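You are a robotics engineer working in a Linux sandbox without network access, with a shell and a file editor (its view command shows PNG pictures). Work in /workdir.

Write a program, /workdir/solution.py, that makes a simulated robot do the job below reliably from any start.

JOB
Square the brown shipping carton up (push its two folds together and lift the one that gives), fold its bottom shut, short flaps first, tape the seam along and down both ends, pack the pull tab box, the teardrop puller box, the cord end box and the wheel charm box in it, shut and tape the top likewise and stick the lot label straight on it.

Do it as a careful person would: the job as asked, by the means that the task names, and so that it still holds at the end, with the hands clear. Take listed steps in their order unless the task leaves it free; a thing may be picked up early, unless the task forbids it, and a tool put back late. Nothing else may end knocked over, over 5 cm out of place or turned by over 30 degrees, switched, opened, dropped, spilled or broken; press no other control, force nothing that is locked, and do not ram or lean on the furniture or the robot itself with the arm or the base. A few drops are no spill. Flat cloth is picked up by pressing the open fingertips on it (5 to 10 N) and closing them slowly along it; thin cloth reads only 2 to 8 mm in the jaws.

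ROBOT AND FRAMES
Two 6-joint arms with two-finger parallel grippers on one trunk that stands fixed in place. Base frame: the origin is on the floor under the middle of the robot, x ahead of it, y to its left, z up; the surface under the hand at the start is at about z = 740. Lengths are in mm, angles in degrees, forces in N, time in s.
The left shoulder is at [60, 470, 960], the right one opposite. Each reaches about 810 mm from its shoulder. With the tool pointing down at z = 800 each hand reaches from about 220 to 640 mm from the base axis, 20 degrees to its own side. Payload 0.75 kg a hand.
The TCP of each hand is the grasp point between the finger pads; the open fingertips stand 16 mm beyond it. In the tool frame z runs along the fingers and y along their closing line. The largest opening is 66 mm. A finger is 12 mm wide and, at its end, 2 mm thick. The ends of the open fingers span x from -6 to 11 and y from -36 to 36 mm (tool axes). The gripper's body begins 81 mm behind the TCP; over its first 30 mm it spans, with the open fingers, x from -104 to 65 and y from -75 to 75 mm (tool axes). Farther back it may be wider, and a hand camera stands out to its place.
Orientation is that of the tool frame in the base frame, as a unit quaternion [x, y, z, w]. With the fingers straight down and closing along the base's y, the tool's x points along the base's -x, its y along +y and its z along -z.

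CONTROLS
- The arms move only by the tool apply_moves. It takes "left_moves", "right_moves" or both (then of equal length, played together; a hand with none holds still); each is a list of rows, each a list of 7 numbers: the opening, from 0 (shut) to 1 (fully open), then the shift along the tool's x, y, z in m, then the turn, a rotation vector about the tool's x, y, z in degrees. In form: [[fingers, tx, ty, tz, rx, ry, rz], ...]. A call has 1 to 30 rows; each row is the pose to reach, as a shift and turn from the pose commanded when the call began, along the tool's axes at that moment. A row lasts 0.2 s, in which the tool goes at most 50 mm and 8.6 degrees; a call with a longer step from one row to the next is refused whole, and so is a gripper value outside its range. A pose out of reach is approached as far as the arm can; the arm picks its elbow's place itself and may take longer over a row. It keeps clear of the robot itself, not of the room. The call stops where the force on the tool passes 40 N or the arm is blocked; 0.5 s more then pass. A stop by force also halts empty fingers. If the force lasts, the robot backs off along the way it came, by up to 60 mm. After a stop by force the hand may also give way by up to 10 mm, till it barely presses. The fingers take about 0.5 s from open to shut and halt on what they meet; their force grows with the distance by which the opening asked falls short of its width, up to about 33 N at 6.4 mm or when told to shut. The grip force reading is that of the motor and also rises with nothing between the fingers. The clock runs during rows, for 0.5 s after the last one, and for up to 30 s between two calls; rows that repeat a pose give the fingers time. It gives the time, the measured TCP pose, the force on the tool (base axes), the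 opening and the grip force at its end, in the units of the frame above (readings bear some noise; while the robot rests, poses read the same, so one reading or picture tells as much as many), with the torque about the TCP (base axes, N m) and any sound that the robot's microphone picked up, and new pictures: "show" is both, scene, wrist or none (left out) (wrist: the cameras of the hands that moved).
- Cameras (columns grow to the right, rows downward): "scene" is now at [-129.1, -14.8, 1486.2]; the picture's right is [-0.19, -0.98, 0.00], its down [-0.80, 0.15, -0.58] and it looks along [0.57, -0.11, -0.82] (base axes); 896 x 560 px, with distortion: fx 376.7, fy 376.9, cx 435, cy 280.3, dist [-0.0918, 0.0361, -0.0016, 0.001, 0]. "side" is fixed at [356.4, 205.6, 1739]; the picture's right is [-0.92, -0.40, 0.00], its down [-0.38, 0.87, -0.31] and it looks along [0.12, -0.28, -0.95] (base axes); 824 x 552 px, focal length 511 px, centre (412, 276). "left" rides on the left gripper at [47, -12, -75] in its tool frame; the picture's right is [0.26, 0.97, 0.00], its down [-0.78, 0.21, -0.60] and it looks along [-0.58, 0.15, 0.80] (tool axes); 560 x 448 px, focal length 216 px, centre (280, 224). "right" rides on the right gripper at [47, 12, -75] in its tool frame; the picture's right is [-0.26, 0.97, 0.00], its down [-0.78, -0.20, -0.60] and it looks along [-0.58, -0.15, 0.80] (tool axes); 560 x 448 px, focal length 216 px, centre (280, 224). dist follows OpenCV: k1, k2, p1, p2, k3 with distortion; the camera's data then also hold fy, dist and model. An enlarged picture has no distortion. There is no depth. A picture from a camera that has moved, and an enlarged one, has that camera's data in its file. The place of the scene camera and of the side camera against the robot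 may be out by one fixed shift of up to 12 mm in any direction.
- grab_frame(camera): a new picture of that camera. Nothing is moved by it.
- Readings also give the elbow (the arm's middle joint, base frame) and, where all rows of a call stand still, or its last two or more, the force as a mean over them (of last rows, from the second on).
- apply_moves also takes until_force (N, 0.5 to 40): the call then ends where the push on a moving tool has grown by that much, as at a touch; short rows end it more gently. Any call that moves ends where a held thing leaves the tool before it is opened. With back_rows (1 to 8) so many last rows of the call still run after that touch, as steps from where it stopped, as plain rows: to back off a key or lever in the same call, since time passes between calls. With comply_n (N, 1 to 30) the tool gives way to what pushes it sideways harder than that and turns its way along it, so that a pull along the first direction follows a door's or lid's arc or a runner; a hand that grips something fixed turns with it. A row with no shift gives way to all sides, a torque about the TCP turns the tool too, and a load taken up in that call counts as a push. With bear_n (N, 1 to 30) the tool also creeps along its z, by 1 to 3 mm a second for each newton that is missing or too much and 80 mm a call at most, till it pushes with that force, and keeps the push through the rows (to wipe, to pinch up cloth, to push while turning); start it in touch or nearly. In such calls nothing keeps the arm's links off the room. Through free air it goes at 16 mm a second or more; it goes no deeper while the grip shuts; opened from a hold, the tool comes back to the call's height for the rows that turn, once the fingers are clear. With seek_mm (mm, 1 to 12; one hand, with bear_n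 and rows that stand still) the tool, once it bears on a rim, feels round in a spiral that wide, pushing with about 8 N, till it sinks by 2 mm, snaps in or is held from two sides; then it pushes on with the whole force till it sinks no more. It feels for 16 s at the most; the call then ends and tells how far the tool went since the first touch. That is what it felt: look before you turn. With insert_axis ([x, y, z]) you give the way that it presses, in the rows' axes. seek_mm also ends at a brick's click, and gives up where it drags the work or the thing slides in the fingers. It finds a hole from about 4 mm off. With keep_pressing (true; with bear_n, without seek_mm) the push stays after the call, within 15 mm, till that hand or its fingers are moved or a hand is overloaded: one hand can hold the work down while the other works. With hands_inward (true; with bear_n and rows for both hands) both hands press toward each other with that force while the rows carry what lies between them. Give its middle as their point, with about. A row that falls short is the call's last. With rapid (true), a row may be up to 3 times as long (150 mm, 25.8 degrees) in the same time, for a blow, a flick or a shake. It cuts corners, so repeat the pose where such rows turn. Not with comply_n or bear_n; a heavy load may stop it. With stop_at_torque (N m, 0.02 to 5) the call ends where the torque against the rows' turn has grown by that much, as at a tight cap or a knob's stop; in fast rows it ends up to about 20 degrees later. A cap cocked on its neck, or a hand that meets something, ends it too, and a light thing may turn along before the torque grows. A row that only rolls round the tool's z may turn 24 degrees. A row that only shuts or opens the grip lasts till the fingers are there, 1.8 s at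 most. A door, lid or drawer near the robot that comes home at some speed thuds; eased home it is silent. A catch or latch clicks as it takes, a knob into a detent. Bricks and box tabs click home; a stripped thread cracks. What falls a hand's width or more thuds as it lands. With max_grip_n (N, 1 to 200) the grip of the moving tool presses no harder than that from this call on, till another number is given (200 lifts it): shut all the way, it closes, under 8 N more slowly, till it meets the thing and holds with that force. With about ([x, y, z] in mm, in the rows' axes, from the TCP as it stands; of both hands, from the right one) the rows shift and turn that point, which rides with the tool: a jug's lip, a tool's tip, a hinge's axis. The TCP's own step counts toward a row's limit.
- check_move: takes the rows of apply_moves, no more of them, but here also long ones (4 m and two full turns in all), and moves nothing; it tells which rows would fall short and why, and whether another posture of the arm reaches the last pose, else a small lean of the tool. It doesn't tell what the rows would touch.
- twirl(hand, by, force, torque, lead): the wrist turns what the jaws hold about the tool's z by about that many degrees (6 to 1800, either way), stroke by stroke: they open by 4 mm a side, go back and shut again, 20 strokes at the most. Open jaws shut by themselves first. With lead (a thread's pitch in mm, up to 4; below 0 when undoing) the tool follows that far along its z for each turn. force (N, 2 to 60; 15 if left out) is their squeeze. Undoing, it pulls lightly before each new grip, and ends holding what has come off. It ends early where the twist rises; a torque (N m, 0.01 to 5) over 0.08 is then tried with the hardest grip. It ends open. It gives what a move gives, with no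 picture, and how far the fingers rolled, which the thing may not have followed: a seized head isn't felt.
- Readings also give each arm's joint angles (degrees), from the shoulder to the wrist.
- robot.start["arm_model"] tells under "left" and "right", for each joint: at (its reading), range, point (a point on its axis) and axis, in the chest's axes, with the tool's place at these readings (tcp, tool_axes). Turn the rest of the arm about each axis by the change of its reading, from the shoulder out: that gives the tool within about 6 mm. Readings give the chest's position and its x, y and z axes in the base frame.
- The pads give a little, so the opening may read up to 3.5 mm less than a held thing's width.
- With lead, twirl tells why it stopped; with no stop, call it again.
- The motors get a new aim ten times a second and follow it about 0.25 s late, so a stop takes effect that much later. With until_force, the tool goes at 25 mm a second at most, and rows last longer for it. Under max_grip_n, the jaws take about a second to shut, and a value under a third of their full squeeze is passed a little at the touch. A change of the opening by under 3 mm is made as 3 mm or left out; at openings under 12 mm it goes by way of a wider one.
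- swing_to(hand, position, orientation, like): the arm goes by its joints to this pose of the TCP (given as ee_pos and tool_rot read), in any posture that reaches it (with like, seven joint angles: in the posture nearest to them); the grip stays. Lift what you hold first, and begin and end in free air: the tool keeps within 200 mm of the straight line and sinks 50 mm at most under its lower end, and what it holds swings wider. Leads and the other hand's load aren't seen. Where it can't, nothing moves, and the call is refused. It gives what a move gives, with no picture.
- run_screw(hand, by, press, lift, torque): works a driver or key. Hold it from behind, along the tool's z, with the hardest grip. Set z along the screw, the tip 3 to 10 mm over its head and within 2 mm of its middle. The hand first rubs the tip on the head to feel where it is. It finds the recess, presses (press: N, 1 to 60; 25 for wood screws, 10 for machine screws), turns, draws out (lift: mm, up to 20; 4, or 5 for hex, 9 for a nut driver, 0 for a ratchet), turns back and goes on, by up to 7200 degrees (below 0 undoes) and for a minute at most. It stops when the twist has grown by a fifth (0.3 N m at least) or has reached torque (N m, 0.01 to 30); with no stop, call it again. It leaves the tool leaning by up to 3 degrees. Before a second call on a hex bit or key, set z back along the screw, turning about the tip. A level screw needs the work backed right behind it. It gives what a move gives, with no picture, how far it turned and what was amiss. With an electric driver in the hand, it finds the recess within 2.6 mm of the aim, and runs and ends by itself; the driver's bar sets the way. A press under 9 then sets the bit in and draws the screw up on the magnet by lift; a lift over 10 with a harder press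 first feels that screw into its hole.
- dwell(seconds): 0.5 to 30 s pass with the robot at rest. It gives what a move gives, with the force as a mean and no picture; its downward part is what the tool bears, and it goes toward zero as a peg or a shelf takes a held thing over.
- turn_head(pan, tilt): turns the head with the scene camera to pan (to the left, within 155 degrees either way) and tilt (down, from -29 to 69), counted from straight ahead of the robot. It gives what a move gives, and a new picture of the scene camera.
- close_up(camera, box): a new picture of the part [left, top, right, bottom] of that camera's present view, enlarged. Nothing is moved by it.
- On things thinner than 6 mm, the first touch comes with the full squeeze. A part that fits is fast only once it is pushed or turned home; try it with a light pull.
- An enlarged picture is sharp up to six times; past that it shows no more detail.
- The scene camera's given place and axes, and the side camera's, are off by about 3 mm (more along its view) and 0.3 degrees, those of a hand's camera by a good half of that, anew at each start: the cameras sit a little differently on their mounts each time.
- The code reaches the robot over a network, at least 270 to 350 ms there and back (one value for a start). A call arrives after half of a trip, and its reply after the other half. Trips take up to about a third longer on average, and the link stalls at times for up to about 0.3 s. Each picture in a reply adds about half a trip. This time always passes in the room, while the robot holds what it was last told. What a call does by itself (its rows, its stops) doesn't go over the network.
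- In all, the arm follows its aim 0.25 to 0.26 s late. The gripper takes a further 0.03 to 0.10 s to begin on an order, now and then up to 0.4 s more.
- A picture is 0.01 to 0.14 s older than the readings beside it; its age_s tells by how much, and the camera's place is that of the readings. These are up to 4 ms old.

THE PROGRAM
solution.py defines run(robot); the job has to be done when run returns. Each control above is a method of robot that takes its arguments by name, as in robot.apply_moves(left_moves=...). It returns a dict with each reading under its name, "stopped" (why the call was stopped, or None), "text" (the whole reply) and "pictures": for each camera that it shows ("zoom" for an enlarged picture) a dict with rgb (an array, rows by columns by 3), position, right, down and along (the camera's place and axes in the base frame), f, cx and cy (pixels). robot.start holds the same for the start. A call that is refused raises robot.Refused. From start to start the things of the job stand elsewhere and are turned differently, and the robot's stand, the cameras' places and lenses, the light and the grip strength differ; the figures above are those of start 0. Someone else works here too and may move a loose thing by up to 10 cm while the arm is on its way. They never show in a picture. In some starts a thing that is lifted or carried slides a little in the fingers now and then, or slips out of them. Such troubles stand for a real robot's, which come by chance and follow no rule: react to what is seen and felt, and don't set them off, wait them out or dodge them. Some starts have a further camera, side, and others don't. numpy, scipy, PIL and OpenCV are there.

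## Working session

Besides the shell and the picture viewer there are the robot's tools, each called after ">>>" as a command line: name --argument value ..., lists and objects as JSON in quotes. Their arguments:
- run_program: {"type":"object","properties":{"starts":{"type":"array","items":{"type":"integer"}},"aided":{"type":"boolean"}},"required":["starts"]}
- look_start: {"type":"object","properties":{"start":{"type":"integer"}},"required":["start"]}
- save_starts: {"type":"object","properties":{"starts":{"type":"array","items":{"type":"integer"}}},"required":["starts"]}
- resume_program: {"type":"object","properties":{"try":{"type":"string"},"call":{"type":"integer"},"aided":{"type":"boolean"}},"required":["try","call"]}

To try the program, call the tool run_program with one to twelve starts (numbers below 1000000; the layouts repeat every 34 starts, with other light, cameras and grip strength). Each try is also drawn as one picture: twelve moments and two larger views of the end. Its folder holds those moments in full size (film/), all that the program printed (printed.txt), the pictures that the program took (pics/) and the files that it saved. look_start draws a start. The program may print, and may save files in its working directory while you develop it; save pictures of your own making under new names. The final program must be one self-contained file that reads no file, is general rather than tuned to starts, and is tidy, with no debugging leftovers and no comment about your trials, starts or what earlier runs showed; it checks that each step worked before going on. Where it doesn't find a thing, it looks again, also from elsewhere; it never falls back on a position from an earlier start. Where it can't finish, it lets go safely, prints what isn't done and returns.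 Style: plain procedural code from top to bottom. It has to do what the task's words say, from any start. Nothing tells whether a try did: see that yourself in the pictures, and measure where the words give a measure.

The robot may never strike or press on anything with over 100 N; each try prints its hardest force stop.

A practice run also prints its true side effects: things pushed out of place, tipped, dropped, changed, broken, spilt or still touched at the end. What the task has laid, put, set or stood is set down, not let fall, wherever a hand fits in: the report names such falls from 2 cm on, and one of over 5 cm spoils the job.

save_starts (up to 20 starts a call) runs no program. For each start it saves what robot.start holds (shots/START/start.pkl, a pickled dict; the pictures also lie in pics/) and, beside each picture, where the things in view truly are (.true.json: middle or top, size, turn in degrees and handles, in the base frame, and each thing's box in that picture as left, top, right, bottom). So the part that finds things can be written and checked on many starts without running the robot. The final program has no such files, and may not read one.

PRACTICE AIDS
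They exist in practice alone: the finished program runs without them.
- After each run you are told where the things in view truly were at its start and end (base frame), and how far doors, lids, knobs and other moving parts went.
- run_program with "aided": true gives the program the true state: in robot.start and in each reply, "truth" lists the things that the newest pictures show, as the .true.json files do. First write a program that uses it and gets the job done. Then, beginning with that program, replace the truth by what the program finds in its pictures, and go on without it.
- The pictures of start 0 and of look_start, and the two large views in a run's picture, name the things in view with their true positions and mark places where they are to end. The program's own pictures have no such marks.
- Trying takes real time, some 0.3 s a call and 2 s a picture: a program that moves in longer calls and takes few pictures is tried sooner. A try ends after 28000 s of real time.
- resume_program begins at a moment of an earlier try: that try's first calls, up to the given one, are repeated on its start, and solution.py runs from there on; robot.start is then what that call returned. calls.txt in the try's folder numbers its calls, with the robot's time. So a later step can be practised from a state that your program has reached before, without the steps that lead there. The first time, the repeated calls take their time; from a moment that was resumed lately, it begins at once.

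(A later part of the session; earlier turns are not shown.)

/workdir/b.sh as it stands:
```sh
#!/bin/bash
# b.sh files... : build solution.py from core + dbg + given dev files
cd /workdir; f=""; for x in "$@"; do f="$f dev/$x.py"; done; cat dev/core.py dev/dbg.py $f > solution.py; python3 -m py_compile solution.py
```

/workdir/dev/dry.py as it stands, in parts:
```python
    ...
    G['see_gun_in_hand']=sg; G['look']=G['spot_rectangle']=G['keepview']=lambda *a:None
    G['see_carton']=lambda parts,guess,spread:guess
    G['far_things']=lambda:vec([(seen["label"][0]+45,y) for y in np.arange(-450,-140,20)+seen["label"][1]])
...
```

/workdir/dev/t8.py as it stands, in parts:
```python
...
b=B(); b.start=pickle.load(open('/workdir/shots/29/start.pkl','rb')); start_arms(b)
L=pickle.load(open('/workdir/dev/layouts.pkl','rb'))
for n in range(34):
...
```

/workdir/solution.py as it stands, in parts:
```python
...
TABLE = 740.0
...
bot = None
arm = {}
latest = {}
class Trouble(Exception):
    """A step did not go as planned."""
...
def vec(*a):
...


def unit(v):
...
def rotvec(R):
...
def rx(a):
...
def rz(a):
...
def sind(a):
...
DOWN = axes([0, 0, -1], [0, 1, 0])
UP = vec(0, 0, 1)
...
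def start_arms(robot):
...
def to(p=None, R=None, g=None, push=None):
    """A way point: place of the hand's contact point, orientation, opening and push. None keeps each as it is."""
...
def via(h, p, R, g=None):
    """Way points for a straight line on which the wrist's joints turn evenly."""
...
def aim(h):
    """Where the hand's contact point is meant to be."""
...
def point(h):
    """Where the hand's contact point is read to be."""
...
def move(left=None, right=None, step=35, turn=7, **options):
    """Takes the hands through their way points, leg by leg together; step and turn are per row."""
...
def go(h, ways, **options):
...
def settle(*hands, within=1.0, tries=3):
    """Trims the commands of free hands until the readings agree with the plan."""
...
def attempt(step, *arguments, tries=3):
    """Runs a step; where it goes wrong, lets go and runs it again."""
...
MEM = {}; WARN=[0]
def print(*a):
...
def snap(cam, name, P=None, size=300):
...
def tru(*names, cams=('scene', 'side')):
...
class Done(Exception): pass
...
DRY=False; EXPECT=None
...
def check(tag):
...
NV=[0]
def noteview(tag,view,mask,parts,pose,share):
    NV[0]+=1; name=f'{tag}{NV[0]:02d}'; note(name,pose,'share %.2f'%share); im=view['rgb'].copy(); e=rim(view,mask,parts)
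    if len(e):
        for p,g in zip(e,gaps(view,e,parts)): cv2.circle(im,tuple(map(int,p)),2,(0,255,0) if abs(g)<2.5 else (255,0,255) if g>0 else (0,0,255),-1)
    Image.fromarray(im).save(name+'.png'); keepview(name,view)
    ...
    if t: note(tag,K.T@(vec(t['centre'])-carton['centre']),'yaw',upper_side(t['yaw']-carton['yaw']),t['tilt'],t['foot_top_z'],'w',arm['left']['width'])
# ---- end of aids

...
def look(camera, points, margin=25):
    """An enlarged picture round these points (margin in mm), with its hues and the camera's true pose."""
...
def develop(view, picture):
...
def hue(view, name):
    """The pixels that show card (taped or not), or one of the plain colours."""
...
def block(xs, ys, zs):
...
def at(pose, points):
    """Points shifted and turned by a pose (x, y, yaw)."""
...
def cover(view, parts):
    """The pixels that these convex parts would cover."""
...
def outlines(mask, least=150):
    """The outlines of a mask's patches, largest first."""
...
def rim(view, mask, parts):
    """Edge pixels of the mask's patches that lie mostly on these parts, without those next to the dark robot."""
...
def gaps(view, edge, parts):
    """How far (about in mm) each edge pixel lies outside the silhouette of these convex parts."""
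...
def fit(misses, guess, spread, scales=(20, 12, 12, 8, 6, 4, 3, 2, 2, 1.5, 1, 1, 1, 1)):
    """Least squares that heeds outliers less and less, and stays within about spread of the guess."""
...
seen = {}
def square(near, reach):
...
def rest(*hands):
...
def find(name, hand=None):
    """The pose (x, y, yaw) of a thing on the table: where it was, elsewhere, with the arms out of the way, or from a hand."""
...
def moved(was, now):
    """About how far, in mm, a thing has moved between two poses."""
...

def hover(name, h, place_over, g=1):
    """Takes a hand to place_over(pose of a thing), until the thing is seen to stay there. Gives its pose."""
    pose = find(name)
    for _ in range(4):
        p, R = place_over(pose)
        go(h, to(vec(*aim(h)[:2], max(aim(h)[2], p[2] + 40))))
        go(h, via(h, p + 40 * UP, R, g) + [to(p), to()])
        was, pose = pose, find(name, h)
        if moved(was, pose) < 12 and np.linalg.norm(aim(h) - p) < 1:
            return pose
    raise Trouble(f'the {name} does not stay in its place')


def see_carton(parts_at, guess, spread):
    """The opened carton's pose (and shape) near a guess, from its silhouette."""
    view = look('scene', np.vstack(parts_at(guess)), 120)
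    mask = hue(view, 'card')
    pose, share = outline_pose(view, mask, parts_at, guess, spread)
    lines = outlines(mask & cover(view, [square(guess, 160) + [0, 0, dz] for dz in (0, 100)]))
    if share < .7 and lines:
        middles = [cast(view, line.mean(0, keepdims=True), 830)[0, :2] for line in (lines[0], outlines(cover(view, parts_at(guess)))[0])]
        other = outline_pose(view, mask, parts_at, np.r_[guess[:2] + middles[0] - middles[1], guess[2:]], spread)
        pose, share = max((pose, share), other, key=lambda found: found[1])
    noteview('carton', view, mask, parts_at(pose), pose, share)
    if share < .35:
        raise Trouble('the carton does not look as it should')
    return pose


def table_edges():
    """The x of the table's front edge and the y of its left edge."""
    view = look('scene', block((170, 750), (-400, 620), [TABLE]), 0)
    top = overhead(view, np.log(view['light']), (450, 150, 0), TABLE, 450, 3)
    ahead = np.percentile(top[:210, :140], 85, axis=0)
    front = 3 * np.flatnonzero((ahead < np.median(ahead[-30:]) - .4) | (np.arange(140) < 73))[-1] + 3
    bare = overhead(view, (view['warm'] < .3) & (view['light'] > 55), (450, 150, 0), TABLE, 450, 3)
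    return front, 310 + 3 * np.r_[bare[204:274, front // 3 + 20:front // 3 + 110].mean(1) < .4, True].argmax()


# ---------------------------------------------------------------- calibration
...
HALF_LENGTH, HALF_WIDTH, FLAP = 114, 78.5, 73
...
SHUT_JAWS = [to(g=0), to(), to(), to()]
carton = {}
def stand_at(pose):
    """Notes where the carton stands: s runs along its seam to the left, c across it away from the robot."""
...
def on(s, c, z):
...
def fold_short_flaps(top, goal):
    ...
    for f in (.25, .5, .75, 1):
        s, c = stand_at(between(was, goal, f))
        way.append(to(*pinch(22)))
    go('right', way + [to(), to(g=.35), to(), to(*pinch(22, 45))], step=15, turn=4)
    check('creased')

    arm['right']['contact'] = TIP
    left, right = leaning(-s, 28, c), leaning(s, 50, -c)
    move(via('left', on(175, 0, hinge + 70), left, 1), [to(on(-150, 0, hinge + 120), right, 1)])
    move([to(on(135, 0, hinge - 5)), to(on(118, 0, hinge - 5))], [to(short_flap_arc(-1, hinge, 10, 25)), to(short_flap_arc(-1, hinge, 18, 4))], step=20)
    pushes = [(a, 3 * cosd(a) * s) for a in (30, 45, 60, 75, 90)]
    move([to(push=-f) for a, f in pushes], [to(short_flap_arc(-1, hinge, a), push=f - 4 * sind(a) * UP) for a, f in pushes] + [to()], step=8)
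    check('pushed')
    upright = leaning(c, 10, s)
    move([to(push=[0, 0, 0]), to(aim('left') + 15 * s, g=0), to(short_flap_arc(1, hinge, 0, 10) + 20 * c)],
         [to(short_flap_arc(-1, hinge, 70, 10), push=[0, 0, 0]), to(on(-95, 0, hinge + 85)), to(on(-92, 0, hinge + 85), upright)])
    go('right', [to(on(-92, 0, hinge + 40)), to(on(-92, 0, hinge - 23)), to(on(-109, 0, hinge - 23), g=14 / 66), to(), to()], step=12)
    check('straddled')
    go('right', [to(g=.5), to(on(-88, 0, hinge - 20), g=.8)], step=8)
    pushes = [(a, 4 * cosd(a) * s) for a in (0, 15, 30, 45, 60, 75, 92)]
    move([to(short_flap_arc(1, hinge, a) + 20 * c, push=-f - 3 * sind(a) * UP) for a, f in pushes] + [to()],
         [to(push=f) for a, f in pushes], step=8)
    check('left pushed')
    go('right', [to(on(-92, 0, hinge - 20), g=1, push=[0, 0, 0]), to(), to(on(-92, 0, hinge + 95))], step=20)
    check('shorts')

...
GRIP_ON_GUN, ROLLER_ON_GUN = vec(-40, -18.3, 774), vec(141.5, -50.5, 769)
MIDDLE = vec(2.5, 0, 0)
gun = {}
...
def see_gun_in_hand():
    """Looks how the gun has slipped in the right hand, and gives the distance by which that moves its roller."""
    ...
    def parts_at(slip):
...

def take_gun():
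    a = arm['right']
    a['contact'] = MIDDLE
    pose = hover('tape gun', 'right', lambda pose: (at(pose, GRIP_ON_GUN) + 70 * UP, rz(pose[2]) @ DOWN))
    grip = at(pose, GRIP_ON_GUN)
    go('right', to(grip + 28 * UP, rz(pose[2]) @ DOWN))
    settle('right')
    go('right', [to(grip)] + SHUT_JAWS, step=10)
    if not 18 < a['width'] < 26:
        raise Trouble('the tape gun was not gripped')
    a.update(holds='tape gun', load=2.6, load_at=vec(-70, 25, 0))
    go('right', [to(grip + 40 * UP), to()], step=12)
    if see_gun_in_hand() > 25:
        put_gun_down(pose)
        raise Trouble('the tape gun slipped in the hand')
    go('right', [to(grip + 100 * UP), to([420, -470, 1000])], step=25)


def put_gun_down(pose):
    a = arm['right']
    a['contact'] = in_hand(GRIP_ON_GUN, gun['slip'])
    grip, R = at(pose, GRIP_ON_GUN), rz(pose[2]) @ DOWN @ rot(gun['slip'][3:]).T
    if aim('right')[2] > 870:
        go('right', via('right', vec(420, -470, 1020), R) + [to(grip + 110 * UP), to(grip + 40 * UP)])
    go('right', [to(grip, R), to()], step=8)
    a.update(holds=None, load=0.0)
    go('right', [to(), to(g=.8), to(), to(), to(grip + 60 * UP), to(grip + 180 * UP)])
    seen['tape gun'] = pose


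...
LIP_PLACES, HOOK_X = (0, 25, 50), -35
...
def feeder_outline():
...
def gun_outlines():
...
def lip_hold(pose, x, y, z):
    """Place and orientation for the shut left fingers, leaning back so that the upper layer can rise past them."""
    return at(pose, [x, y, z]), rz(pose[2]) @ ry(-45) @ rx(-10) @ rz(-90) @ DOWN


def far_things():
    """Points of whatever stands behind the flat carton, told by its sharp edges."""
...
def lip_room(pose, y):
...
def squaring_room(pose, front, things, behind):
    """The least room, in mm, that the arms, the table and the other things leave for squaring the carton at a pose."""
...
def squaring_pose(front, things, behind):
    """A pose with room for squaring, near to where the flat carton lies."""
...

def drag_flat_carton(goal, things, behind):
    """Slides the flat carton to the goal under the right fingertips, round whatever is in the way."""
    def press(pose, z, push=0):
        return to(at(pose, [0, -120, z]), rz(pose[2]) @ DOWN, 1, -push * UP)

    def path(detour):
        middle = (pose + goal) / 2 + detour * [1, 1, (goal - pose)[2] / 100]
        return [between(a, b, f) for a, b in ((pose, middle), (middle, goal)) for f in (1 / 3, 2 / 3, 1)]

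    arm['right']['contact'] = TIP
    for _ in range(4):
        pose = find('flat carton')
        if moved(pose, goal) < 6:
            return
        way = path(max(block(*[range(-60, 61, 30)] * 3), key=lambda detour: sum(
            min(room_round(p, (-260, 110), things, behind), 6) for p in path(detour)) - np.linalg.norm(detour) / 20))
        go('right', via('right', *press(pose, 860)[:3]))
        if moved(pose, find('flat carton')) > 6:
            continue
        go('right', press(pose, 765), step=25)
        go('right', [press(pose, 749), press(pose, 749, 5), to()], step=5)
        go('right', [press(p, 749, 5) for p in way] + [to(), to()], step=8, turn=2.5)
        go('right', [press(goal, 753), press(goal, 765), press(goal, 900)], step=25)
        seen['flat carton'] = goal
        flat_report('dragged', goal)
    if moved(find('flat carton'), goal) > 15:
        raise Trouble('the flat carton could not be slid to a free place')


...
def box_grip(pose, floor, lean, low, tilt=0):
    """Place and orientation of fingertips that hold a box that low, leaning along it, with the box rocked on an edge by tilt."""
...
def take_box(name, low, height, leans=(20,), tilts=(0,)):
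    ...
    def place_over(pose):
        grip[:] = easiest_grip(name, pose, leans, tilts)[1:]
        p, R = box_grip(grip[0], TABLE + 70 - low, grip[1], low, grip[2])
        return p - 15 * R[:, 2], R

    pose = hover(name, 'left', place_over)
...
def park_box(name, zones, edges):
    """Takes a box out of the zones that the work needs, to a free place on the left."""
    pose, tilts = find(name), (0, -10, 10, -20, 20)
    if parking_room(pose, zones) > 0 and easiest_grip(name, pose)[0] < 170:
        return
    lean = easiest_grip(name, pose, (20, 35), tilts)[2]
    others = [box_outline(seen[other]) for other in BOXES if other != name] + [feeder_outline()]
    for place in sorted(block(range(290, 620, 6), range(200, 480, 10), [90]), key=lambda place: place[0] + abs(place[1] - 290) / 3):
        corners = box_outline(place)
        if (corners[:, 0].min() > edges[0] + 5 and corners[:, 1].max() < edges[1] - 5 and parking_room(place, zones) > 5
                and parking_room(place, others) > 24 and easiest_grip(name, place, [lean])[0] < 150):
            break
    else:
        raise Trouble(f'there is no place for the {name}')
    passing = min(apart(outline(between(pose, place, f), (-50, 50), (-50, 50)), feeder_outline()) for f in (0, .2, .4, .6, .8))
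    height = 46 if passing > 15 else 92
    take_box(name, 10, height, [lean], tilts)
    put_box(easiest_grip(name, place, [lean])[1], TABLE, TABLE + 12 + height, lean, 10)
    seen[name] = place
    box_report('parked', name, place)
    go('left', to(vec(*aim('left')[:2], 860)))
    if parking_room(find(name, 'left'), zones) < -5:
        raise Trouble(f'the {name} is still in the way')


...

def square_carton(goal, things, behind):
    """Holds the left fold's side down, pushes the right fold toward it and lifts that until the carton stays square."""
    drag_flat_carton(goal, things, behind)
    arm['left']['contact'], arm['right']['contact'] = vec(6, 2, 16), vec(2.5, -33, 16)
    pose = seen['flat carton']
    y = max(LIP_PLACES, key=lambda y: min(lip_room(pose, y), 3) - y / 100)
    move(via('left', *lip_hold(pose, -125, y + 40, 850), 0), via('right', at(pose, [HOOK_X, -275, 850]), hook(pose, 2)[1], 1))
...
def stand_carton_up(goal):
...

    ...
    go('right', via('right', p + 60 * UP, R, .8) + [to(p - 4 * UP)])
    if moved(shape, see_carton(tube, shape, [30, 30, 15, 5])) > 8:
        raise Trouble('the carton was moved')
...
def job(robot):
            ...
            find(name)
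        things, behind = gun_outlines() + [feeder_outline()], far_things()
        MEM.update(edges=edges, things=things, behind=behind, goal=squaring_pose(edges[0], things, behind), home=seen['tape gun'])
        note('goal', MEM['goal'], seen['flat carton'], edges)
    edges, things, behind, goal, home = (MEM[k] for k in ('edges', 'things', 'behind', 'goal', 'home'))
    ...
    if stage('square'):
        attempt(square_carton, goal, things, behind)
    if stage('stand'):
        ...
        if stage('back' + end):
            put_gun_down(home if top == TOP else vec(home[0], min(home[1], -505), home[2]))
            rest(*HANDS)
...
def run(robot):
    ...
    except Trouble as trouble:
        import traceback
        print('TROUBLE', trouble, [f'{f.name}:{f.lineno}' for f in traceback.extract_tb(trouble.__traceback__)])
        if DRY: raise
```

View /workdir/v/a.png

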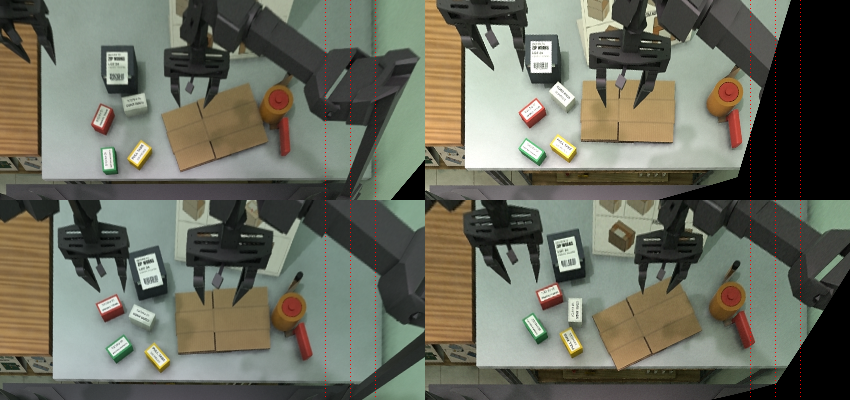

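```bash
cd /workdir && cat > dev/ed.py <<'E'
"""ed.py helper: sub(file, old, new)"""
def sub(f,old,new,n=1):
    p=f'/workdir/dev/{f}.py'; s=open(p).read()
    assert s.count(old)>=1 and (n==0 or s.count(old)==n),(f,s.count(old),old[:60])
    open(p,'w').write(s.replace(old,new))
def redef(f,name,new):
    import re
    p=f'/workdir/dev/{f}.py'; s=open(p).read()
    m=re.search(r'^def '+name+r'\(.*?(?=^\S|\Z)',s[:],re.S|re.M); a=m.start()
    m2=re.search(r'^\S',s[s.index('\n',a):],re.M); b=len(s) if not m2 else s.index('\n',a)+m2.start()
    open(p,'w').write(s[:a]+(new.strip('\n')+'\n'+('\n\n' if b<len(s) else '') if new else '')+s[b:])
E
python3 - <<'E'
import sys; sys.path.insert(0,'/workdir/dev')
from ed import *
redef('find','hover','''
def hover(name, h, place_over, g=1):
    """Takes a hand to place_over(pose of a thing), until the thing is seen to stay there. Gives its pose."""
    pose, stayed = find(name), False
    for _ in range(4):
        p, R = place_over(pose)
        go(h, to(vec(*aim(h)[:2], max(aim(h)[2], p[2] + 40))))
        go(h, via(h, p + 40 * UP, R, g) + [to(p), to()])
        if not stayed:
            was, pose = pose, find(name, h)
            stayed = moved(was, pose) < 12
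        if stayed and np.linalg.norm(aim(h) - p) < 1:
            return pose
    raise Trouble(f'the {name} does not stay in its place')
''')
redef('find','see_carton','''
def see_carton(parts_at, guess, spread):
    """The opened carton's pose and shape from its silhouette: near a guess, or else all round it."""
    view = look('scene', np.vstack(parts_at(guess)), 120)
    return carton_in(view, parts_at, guess, spread)


def carton_in(view, parts_at, guess, spread):
    mask = hue(view, 'card')
    edge = rim(view, mask, parts_at(guess))
    whole = len(outlines(cover(view, parts_at(guess)))[0]) / 4

    def fitted(start):
        near = edge[np.abs(gaps(view, edge, parts_at(start))) < 30]
        pose = fit(lambda x: gaps(view, near, parts_at(x)), start, spread, (12, 8, 6, 4, 3, 2, 2, 1.5, 1.5, 1.5))
        return pose, np.sum(np.abs(gaps(view, edge, parts_at(pose))) < 2.5) / whole

    pose, support = fitted(guess)
    if support < .5:
        others = [fitted(guess + np.r_[shift, 0]) for shift in block(*[range(-80, 81, 40)] * 2, (-18, 0, 18))]
        pose, support = max([(pose, support + .1)] + others, key=lambda found: found[1])
    noteview('carton', view, mask, parts_at(pose), pose, support, guess)
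    if support < .4:
        raise Trouble('the carton does not look as it should')
    return pose
''')
redef('steps','locate','''
def standing(shape, height):
    """The standing carton up to that height: shape is its pose and the angle by which it is out of square."""
    body = block((-HALF_WIDTH, HALF_WIDTH), (-HALF_LENGTH, HALF_LENGTH), (741, height))
    return [at(shape, body + np.outer(body[:, 0], [0, sind(shape[3]), 0]))]


def locate(height):
    """Looks where the standing carton, which reaches up to that height, is now."""
    directions = stand_at(see_carton(partial(standing, height=height), np.r_[carton['pose'], 0], [40, 40, 15, 4])[:3])
    check('located')
    return directions
''')
sub('prep',"rx(-10) @ rz(-90) @ DOWN","rx(-10) @ rz(-78) @ DOWN")
sub('prep',"key=lambda y: min(lip_room(pose, y), 3) - y / 100)","key=lambda y: min(lip_room(pose, y), 18) - y / 8)")
sub('prep',"""        p, R = box_grip(grip[0], TABLE + 70 - low, grip[1], low, grip[2])
        return p - 15 * R[:, 2], R
""","""        p, R = box_grip(grip[0], TABLE, grip[1], 10, grip[2])
        return p - 85 * R[:, 2], R
""")
sub('prep',"height = 46 if passing > 15 else 92","height = 62 if passing > 15 else 98")
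sub('prep',"""    def press(pose, z, push=0):
        return to(at(pose, [0, -120, z]), rz(pose[2]) @ DOWN, 1, -push * UP)
""","""    def press(pose, z, push=(0, 0, 0)):
        return to(at(pose, [0, -120, z]), rz(pose[2]) @ DOWN, 1, push)

    def fits(pose, slack):
        return squaring_room(pose, front, things, behind) > min(squaring_room(goal, front, things, behind), 12) - slack
""")
sub('prep',"def drag_flat_carton(goal, things, behind):","def drag_flat_carton(goal, front, things, behind):")
sub('prep',"""        if moved(pose, goal) < 6:
            return
        way""","""        if fits(pose, 5):
            return
        way""")
sub('prep',"""        go('right', [press(pose, 749), press(pose, 749, 5), to()], step=5)
        go('right', [press(p, 749, 5) for p in way] + [to(), to()], step=8, turn=2.5)
""","""        go('right', [press(pose, 749), press(pose, 749, -5 * UP), to()], step=5)
        pulls = [3 * unit(at(b, [0, -120, 0]) - at(a, [0, -120, 0]) + UP) - 5 * UP for a, b in zip([pose] + way, way)]
        go('right', [press(p, 749, pull) for p, pull in zip(way, pulls)] + [to(), to(), to(push=-2 * UP)], step=8, turn=2.5)
""")
sub('prep',"if moved(find('flat carton'), goal) > 15:","if not fits(find('flat carton'), 15):")
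sub('prep',"def square_carton(goal, things, behind):","def square_carton(goal, front, things, behind):")
sub('prep',"    drag_flat_carton(goal, things, behind)","    drag_flat_carton(goal, front, things, behind)")
sub('prep',"if moved(shape, see_carton(tube, shape, [30, 30, 15, 5])) > 8:","if moved(shape, see_carton(tube, shape, [30, 30, 15, 5])) > 12:")
redef('steps','take_gun','''
def grip_gun():
    """Grips the gun's handle next to the roll and gives the gun's pose."""
    a = arm['right']
    a['contact'], gun['slip'] = MIDDLE, np.zeros(6)
    pose = hover('tape gun', 'right', lambda pose: (at(pose, GRIP_ON_GUN) + 70 * UP, rz(pose[2]) @ DOWN))
    grip = at(pose, GRIP_ON_GUN)
    go('right', to(grip + 28 * UP, rz(pose[2]) @ DOWN))
    settle('right')
    go('right', [to(grip)] + SHUT_JAWS, step=10)
    if not 18 < a['width'] < 26:
        raise Trouble('the tape gun was not gripped')
    a.update(holds='tape gun', load=2.6, load_at=vec(-70, 25, 0))
    return pose


def park_gun():
    """Makes room by moving the gun to the right, barely off the table."""
    if find('tape gun')[1] > -505:
        pose = grip_gun()
        place = vec(pose[0], -535, pose[2])
        go('right', [to(at(p, GRIP_ON_GUN) + 12 * UP) for p in (pose, place)], step=15)
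        put_gun_down(place)
        rest('right')
        if find('tape gun')[1] > -505:
            raise Trouble('the tape gun is still in the way')


def take_gun():
    pose = grip_gun()
    grip = aim('right')
    go('right', [to(grip + 40 * UP), to()], step=12)
    if see_gun_in_hand() > 25:
        put_gun_down(pose)
        raise Trouble('the tape gun slipped in the hand')
    go('right', [to(grip + 100 * UP), to([420, -470, 1000])], step=25)
''')
sub('steps',"""    move(via('left', on(175, 0, hinge + 70), left, 1), [to(on(-150, 0, hinge + 120), right, 1)])
    move([to(on(135, 0, hinge - 5)), to(on(118, 0, hinge - 5))],""","""    move(via('left', on(175, 0, hinge + 70), left, 1), [to(on(-150, 0, hinge + 120), right, 1)])
    s, c = locate(top + FLAP)
    move([to(on(135, 0, hinge - 5)), to(on(120, 0, hinge - 5))],""")
sub('steps',"move([to(push=-f) for a, f in pushes], [to(short","move([to(push=-f / 2) for a, f in pushes], [to(short")
sub('steps',"""to(on(-95, 0, hinge + 85)), to(on(-92, 0, hinge + 85), upright)])
    go('right', [to(on(-92, 0, hinge + 40)), to(on(-92, 0, hinge - 23)), to(on(-109, 0, hinge - 23), g=14 / 66), to(), to()], step=12)
""","""to(on(-100, 0, hinge + 85)), to(on(-100, 0, hinge + 85), upright)])
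    s, c = locate(top + FLAP)
    go('right', to(on(-100, 0, hinge + 60)))
    settle('right', within=2)
    go('right', [to(on(-100, 0, hinge + 20)), to(on(-97, 0, hinge - 23)), to(on(-109, 0, hinge - 23), g=14 / 66), to(), to()], step=12)
""")
sub('m2',"""        things, behind = gun_outlines() + [feeder_outline()], far_things()
        MEM.update(edges=edges, things=things, behind=behind, goal=squaring_pose(edges[0], things, behind), home=seen['tape gun'])
""","""        home = seen['tape gun']
        attempt(park_gun)
        things, behind = gun_outlines() + [feeder_outline()], far_things()
        MEM.update(edges=edges, things=things, behind=behind, goal=squaring_pose(edges[0], things, behind), home=home)
""")
sub('m2',"attempt(square_carton, goal, things, behind)","attempt(square_carton, goal, edges[0], things, behind)")
sub('m2',"vec(home[0], min(home[1], -505), home[2])","seen['tape gun']")
sub('m2',"""        if DRY: raise
""","""        if DRY: raise
    if not DRY and not globals().get('WATCH'):
        snap('scene', 'last'); bot.turn_head(pan=150, tilt=-25)
""")
sub('dbg',"def noteview(tag,view,mask,parts,pose,share):\n","def noteview(tag,view,mask,parts,pose,share,guess=None):\n    if tag=='carton' and MEM.get('aided'): tru(); view['truth']=dict(T,guess=guess,pose=pose,parts=parts)\n")
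sub('dbg',"# ---- end of aids","""import traceback
_send=send
def send(rows,**o):
    w=' '.join(f'{f.name}:{f.lineno}' for f in traceback.extract_stack() if f.filename==send.__code__.co_filename and f.name not in('run','job','both','go','move','send','attempt','<module>'))
    try: return _send(rows,**o)
    finally:
        if not DRY: open('log.txt','a').write(f"{latest['time']:.0f} {w} "+' | '.join(f"{h[0]} {aim(h).round()} e{point(h)-aim(h)} r{rotvec(arm[h]['facing']@arm[h]['R'].T).round()} F{arm[h]['force'].round()} w{arm[h]['width']} q{arm[h]['angles'].round()}" for h in rows).replace('. ',' ').replace('.]',']').replace('  ',' ').replace('  ',' ').replace('[ ','[')+'\\n')
# ---- end of aids""")
sub('dry',"G['see_carton']=lambda parts,guess,spread:guess","G['see_carton']=lambda parts,guess,spread:vec(guess)")
E
./b.sh vision find steps prep m2; cat > dev/t9.py <<'E'
import sys,pickle,glob,numpy as np,cv2
G={'__name__':'sol'}; exec(compile(open('/workdir/solution.py').read(),'solution.py','exec'),G); globals().update({k:v for k,v in G.items() if k not in('print','__name__')})
G['noteview']=lambda tag,view,mask,parts,pose,share,guess=None:print('   ',pose,'%.2f'%share)
def load(f):
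    d=pickle.load(open(f,'rb')); return develop(d,dict(rgb=cv2.imdecode(d['png'],1),f=d['f'],cx=d['centre'][0],cy=d['centre'][1]))
import time
for f,fn,g,sp in (('29/carton08',partial(standing,height=909),(378,-88,21,0),[40,40,15,4]),('29/carton08',partial(standing,height=909),(440,-30,0,0),[40,40,15,4]),('29/carton06',partial(standing,height=982),(385,-45,0,0),[40,40,15,4]),('15/carton06',partial(standing,height=982),(405,-45,0,0),[40,40,15,4]),('6/carton08',partial(standing,height=982),(385,-45,0,0),[40,40,15,4]),
   ('6/carton04',tube,(460,-228,-26,86),[40,40,20,5]),('6/carton05',tube,(460,-228,-26,86),[40,40,20,5]),('6/carton01',tube,(440,-245,-29,40),[10,10,5,15])):
    t=time.time(); print(f,end=''); carton_in(load(f'/workdir/runs/066_start{f}.pkl'),fn,vec(g),sp); print('      t %.1f'%(time.time()-t))
class B: pass
b=B(); b.start=pickle.load(open('/workdir/shots/29/start.pkl','rb')); start_arms(b)
print([[round(lip_room(p,y)) for y in LIP_PLACES] for p in ((464,-149,-28),(440,-220,-27))])
E
python3 dev/t9.py | paste - -
```

```text
29/carton08    [374.6 -74.8  20.8  -4.9] 0.63	      t 0.1
29/carton08    [374.4 -74.5  20.7  -4.8] 0.60	      t 0.5
29/carton06    [391.3 -45.1  -0.9  -1. ] 0.51	      t 0.1
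15/carton06    [407.6 -42.3   1.   -0.7] 0.53	      t 0.5
6/carton08    [388.4 -48.4   0.4  -2.7] 0.57	      t 0.5
6/carton04    [ 460.2 -228.2  -25.2   86.4] 0.57	      t 0.1
6/carton05    [ 456.  -236.5  -25.1   89.5] 0.51	      t 0.1
6/carton01    [ 444.2 -245.5  -31.    41.3] 0.61	      t 0.1
[[22, 32, 44], [4, 19, 22]]	
```

```bash
cd /workdir && python3 dev/dry.py 0 9 18 2 27 | cut -c1-150
```

```text
== layout 0
== layout 9
L stand_carton_up:1659 r [462. -45. 988.] [ 39.  33.  57.  24.  70. -56.] jump 34
== layout 18
L take_label:1278 l [545.  14. 815.] [ 58.  66.  48. -76.  59.  16.] j1 margin 4
L take_label:1279 l [545.  14. 815.] [ 58.  66.  50. -76.  60.  16.] j1 margin 4
L take_label:1279 l [545.  14. 815.] [ 58.  66.  48. -75.  59.  16.] j1 margin 4
L take_label:1279 l [545.  14. 815.] [ 58.  66.  50. -76.  60.  16.] j1 margin 4
L take_label:1280 l [545.  14. 815.] [ 58.  66.  50. -76.  60.  16.] j1 margin 4
L take_label:1282 l [496.   7. 935.] [ 63.  47.  58. -71.  66.   9.] j1 margin 4
L stick_label:1290 l [ 394. -130.  931.] [ 58.  39.  78. 110.  10. 156.] pitch 10
L stick_label:1291 l [ 394. -130.  931.] [ 58.  39.  79. 109.  11. 156.] pitch 10
L stick_label:1291 l [ 394. -130.  931.] [ 58.  39.  78. 110.  10. 156.] pitch 10
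L stick_label:1291 l [ 394. -130.  931.] [ 58.  39.  79. 109.  11. 156.] pitch 10
L stick_label:1293 l [ 391. -125.  848.] [ 58.  47.  82. 145.  18. 119.] pitch 11
== layout 2
== layout 27
L stand_carton_up:1659 r [462. -45. 988.] [ 39.  33.  57.  24.  70. -56.] jump 25
```

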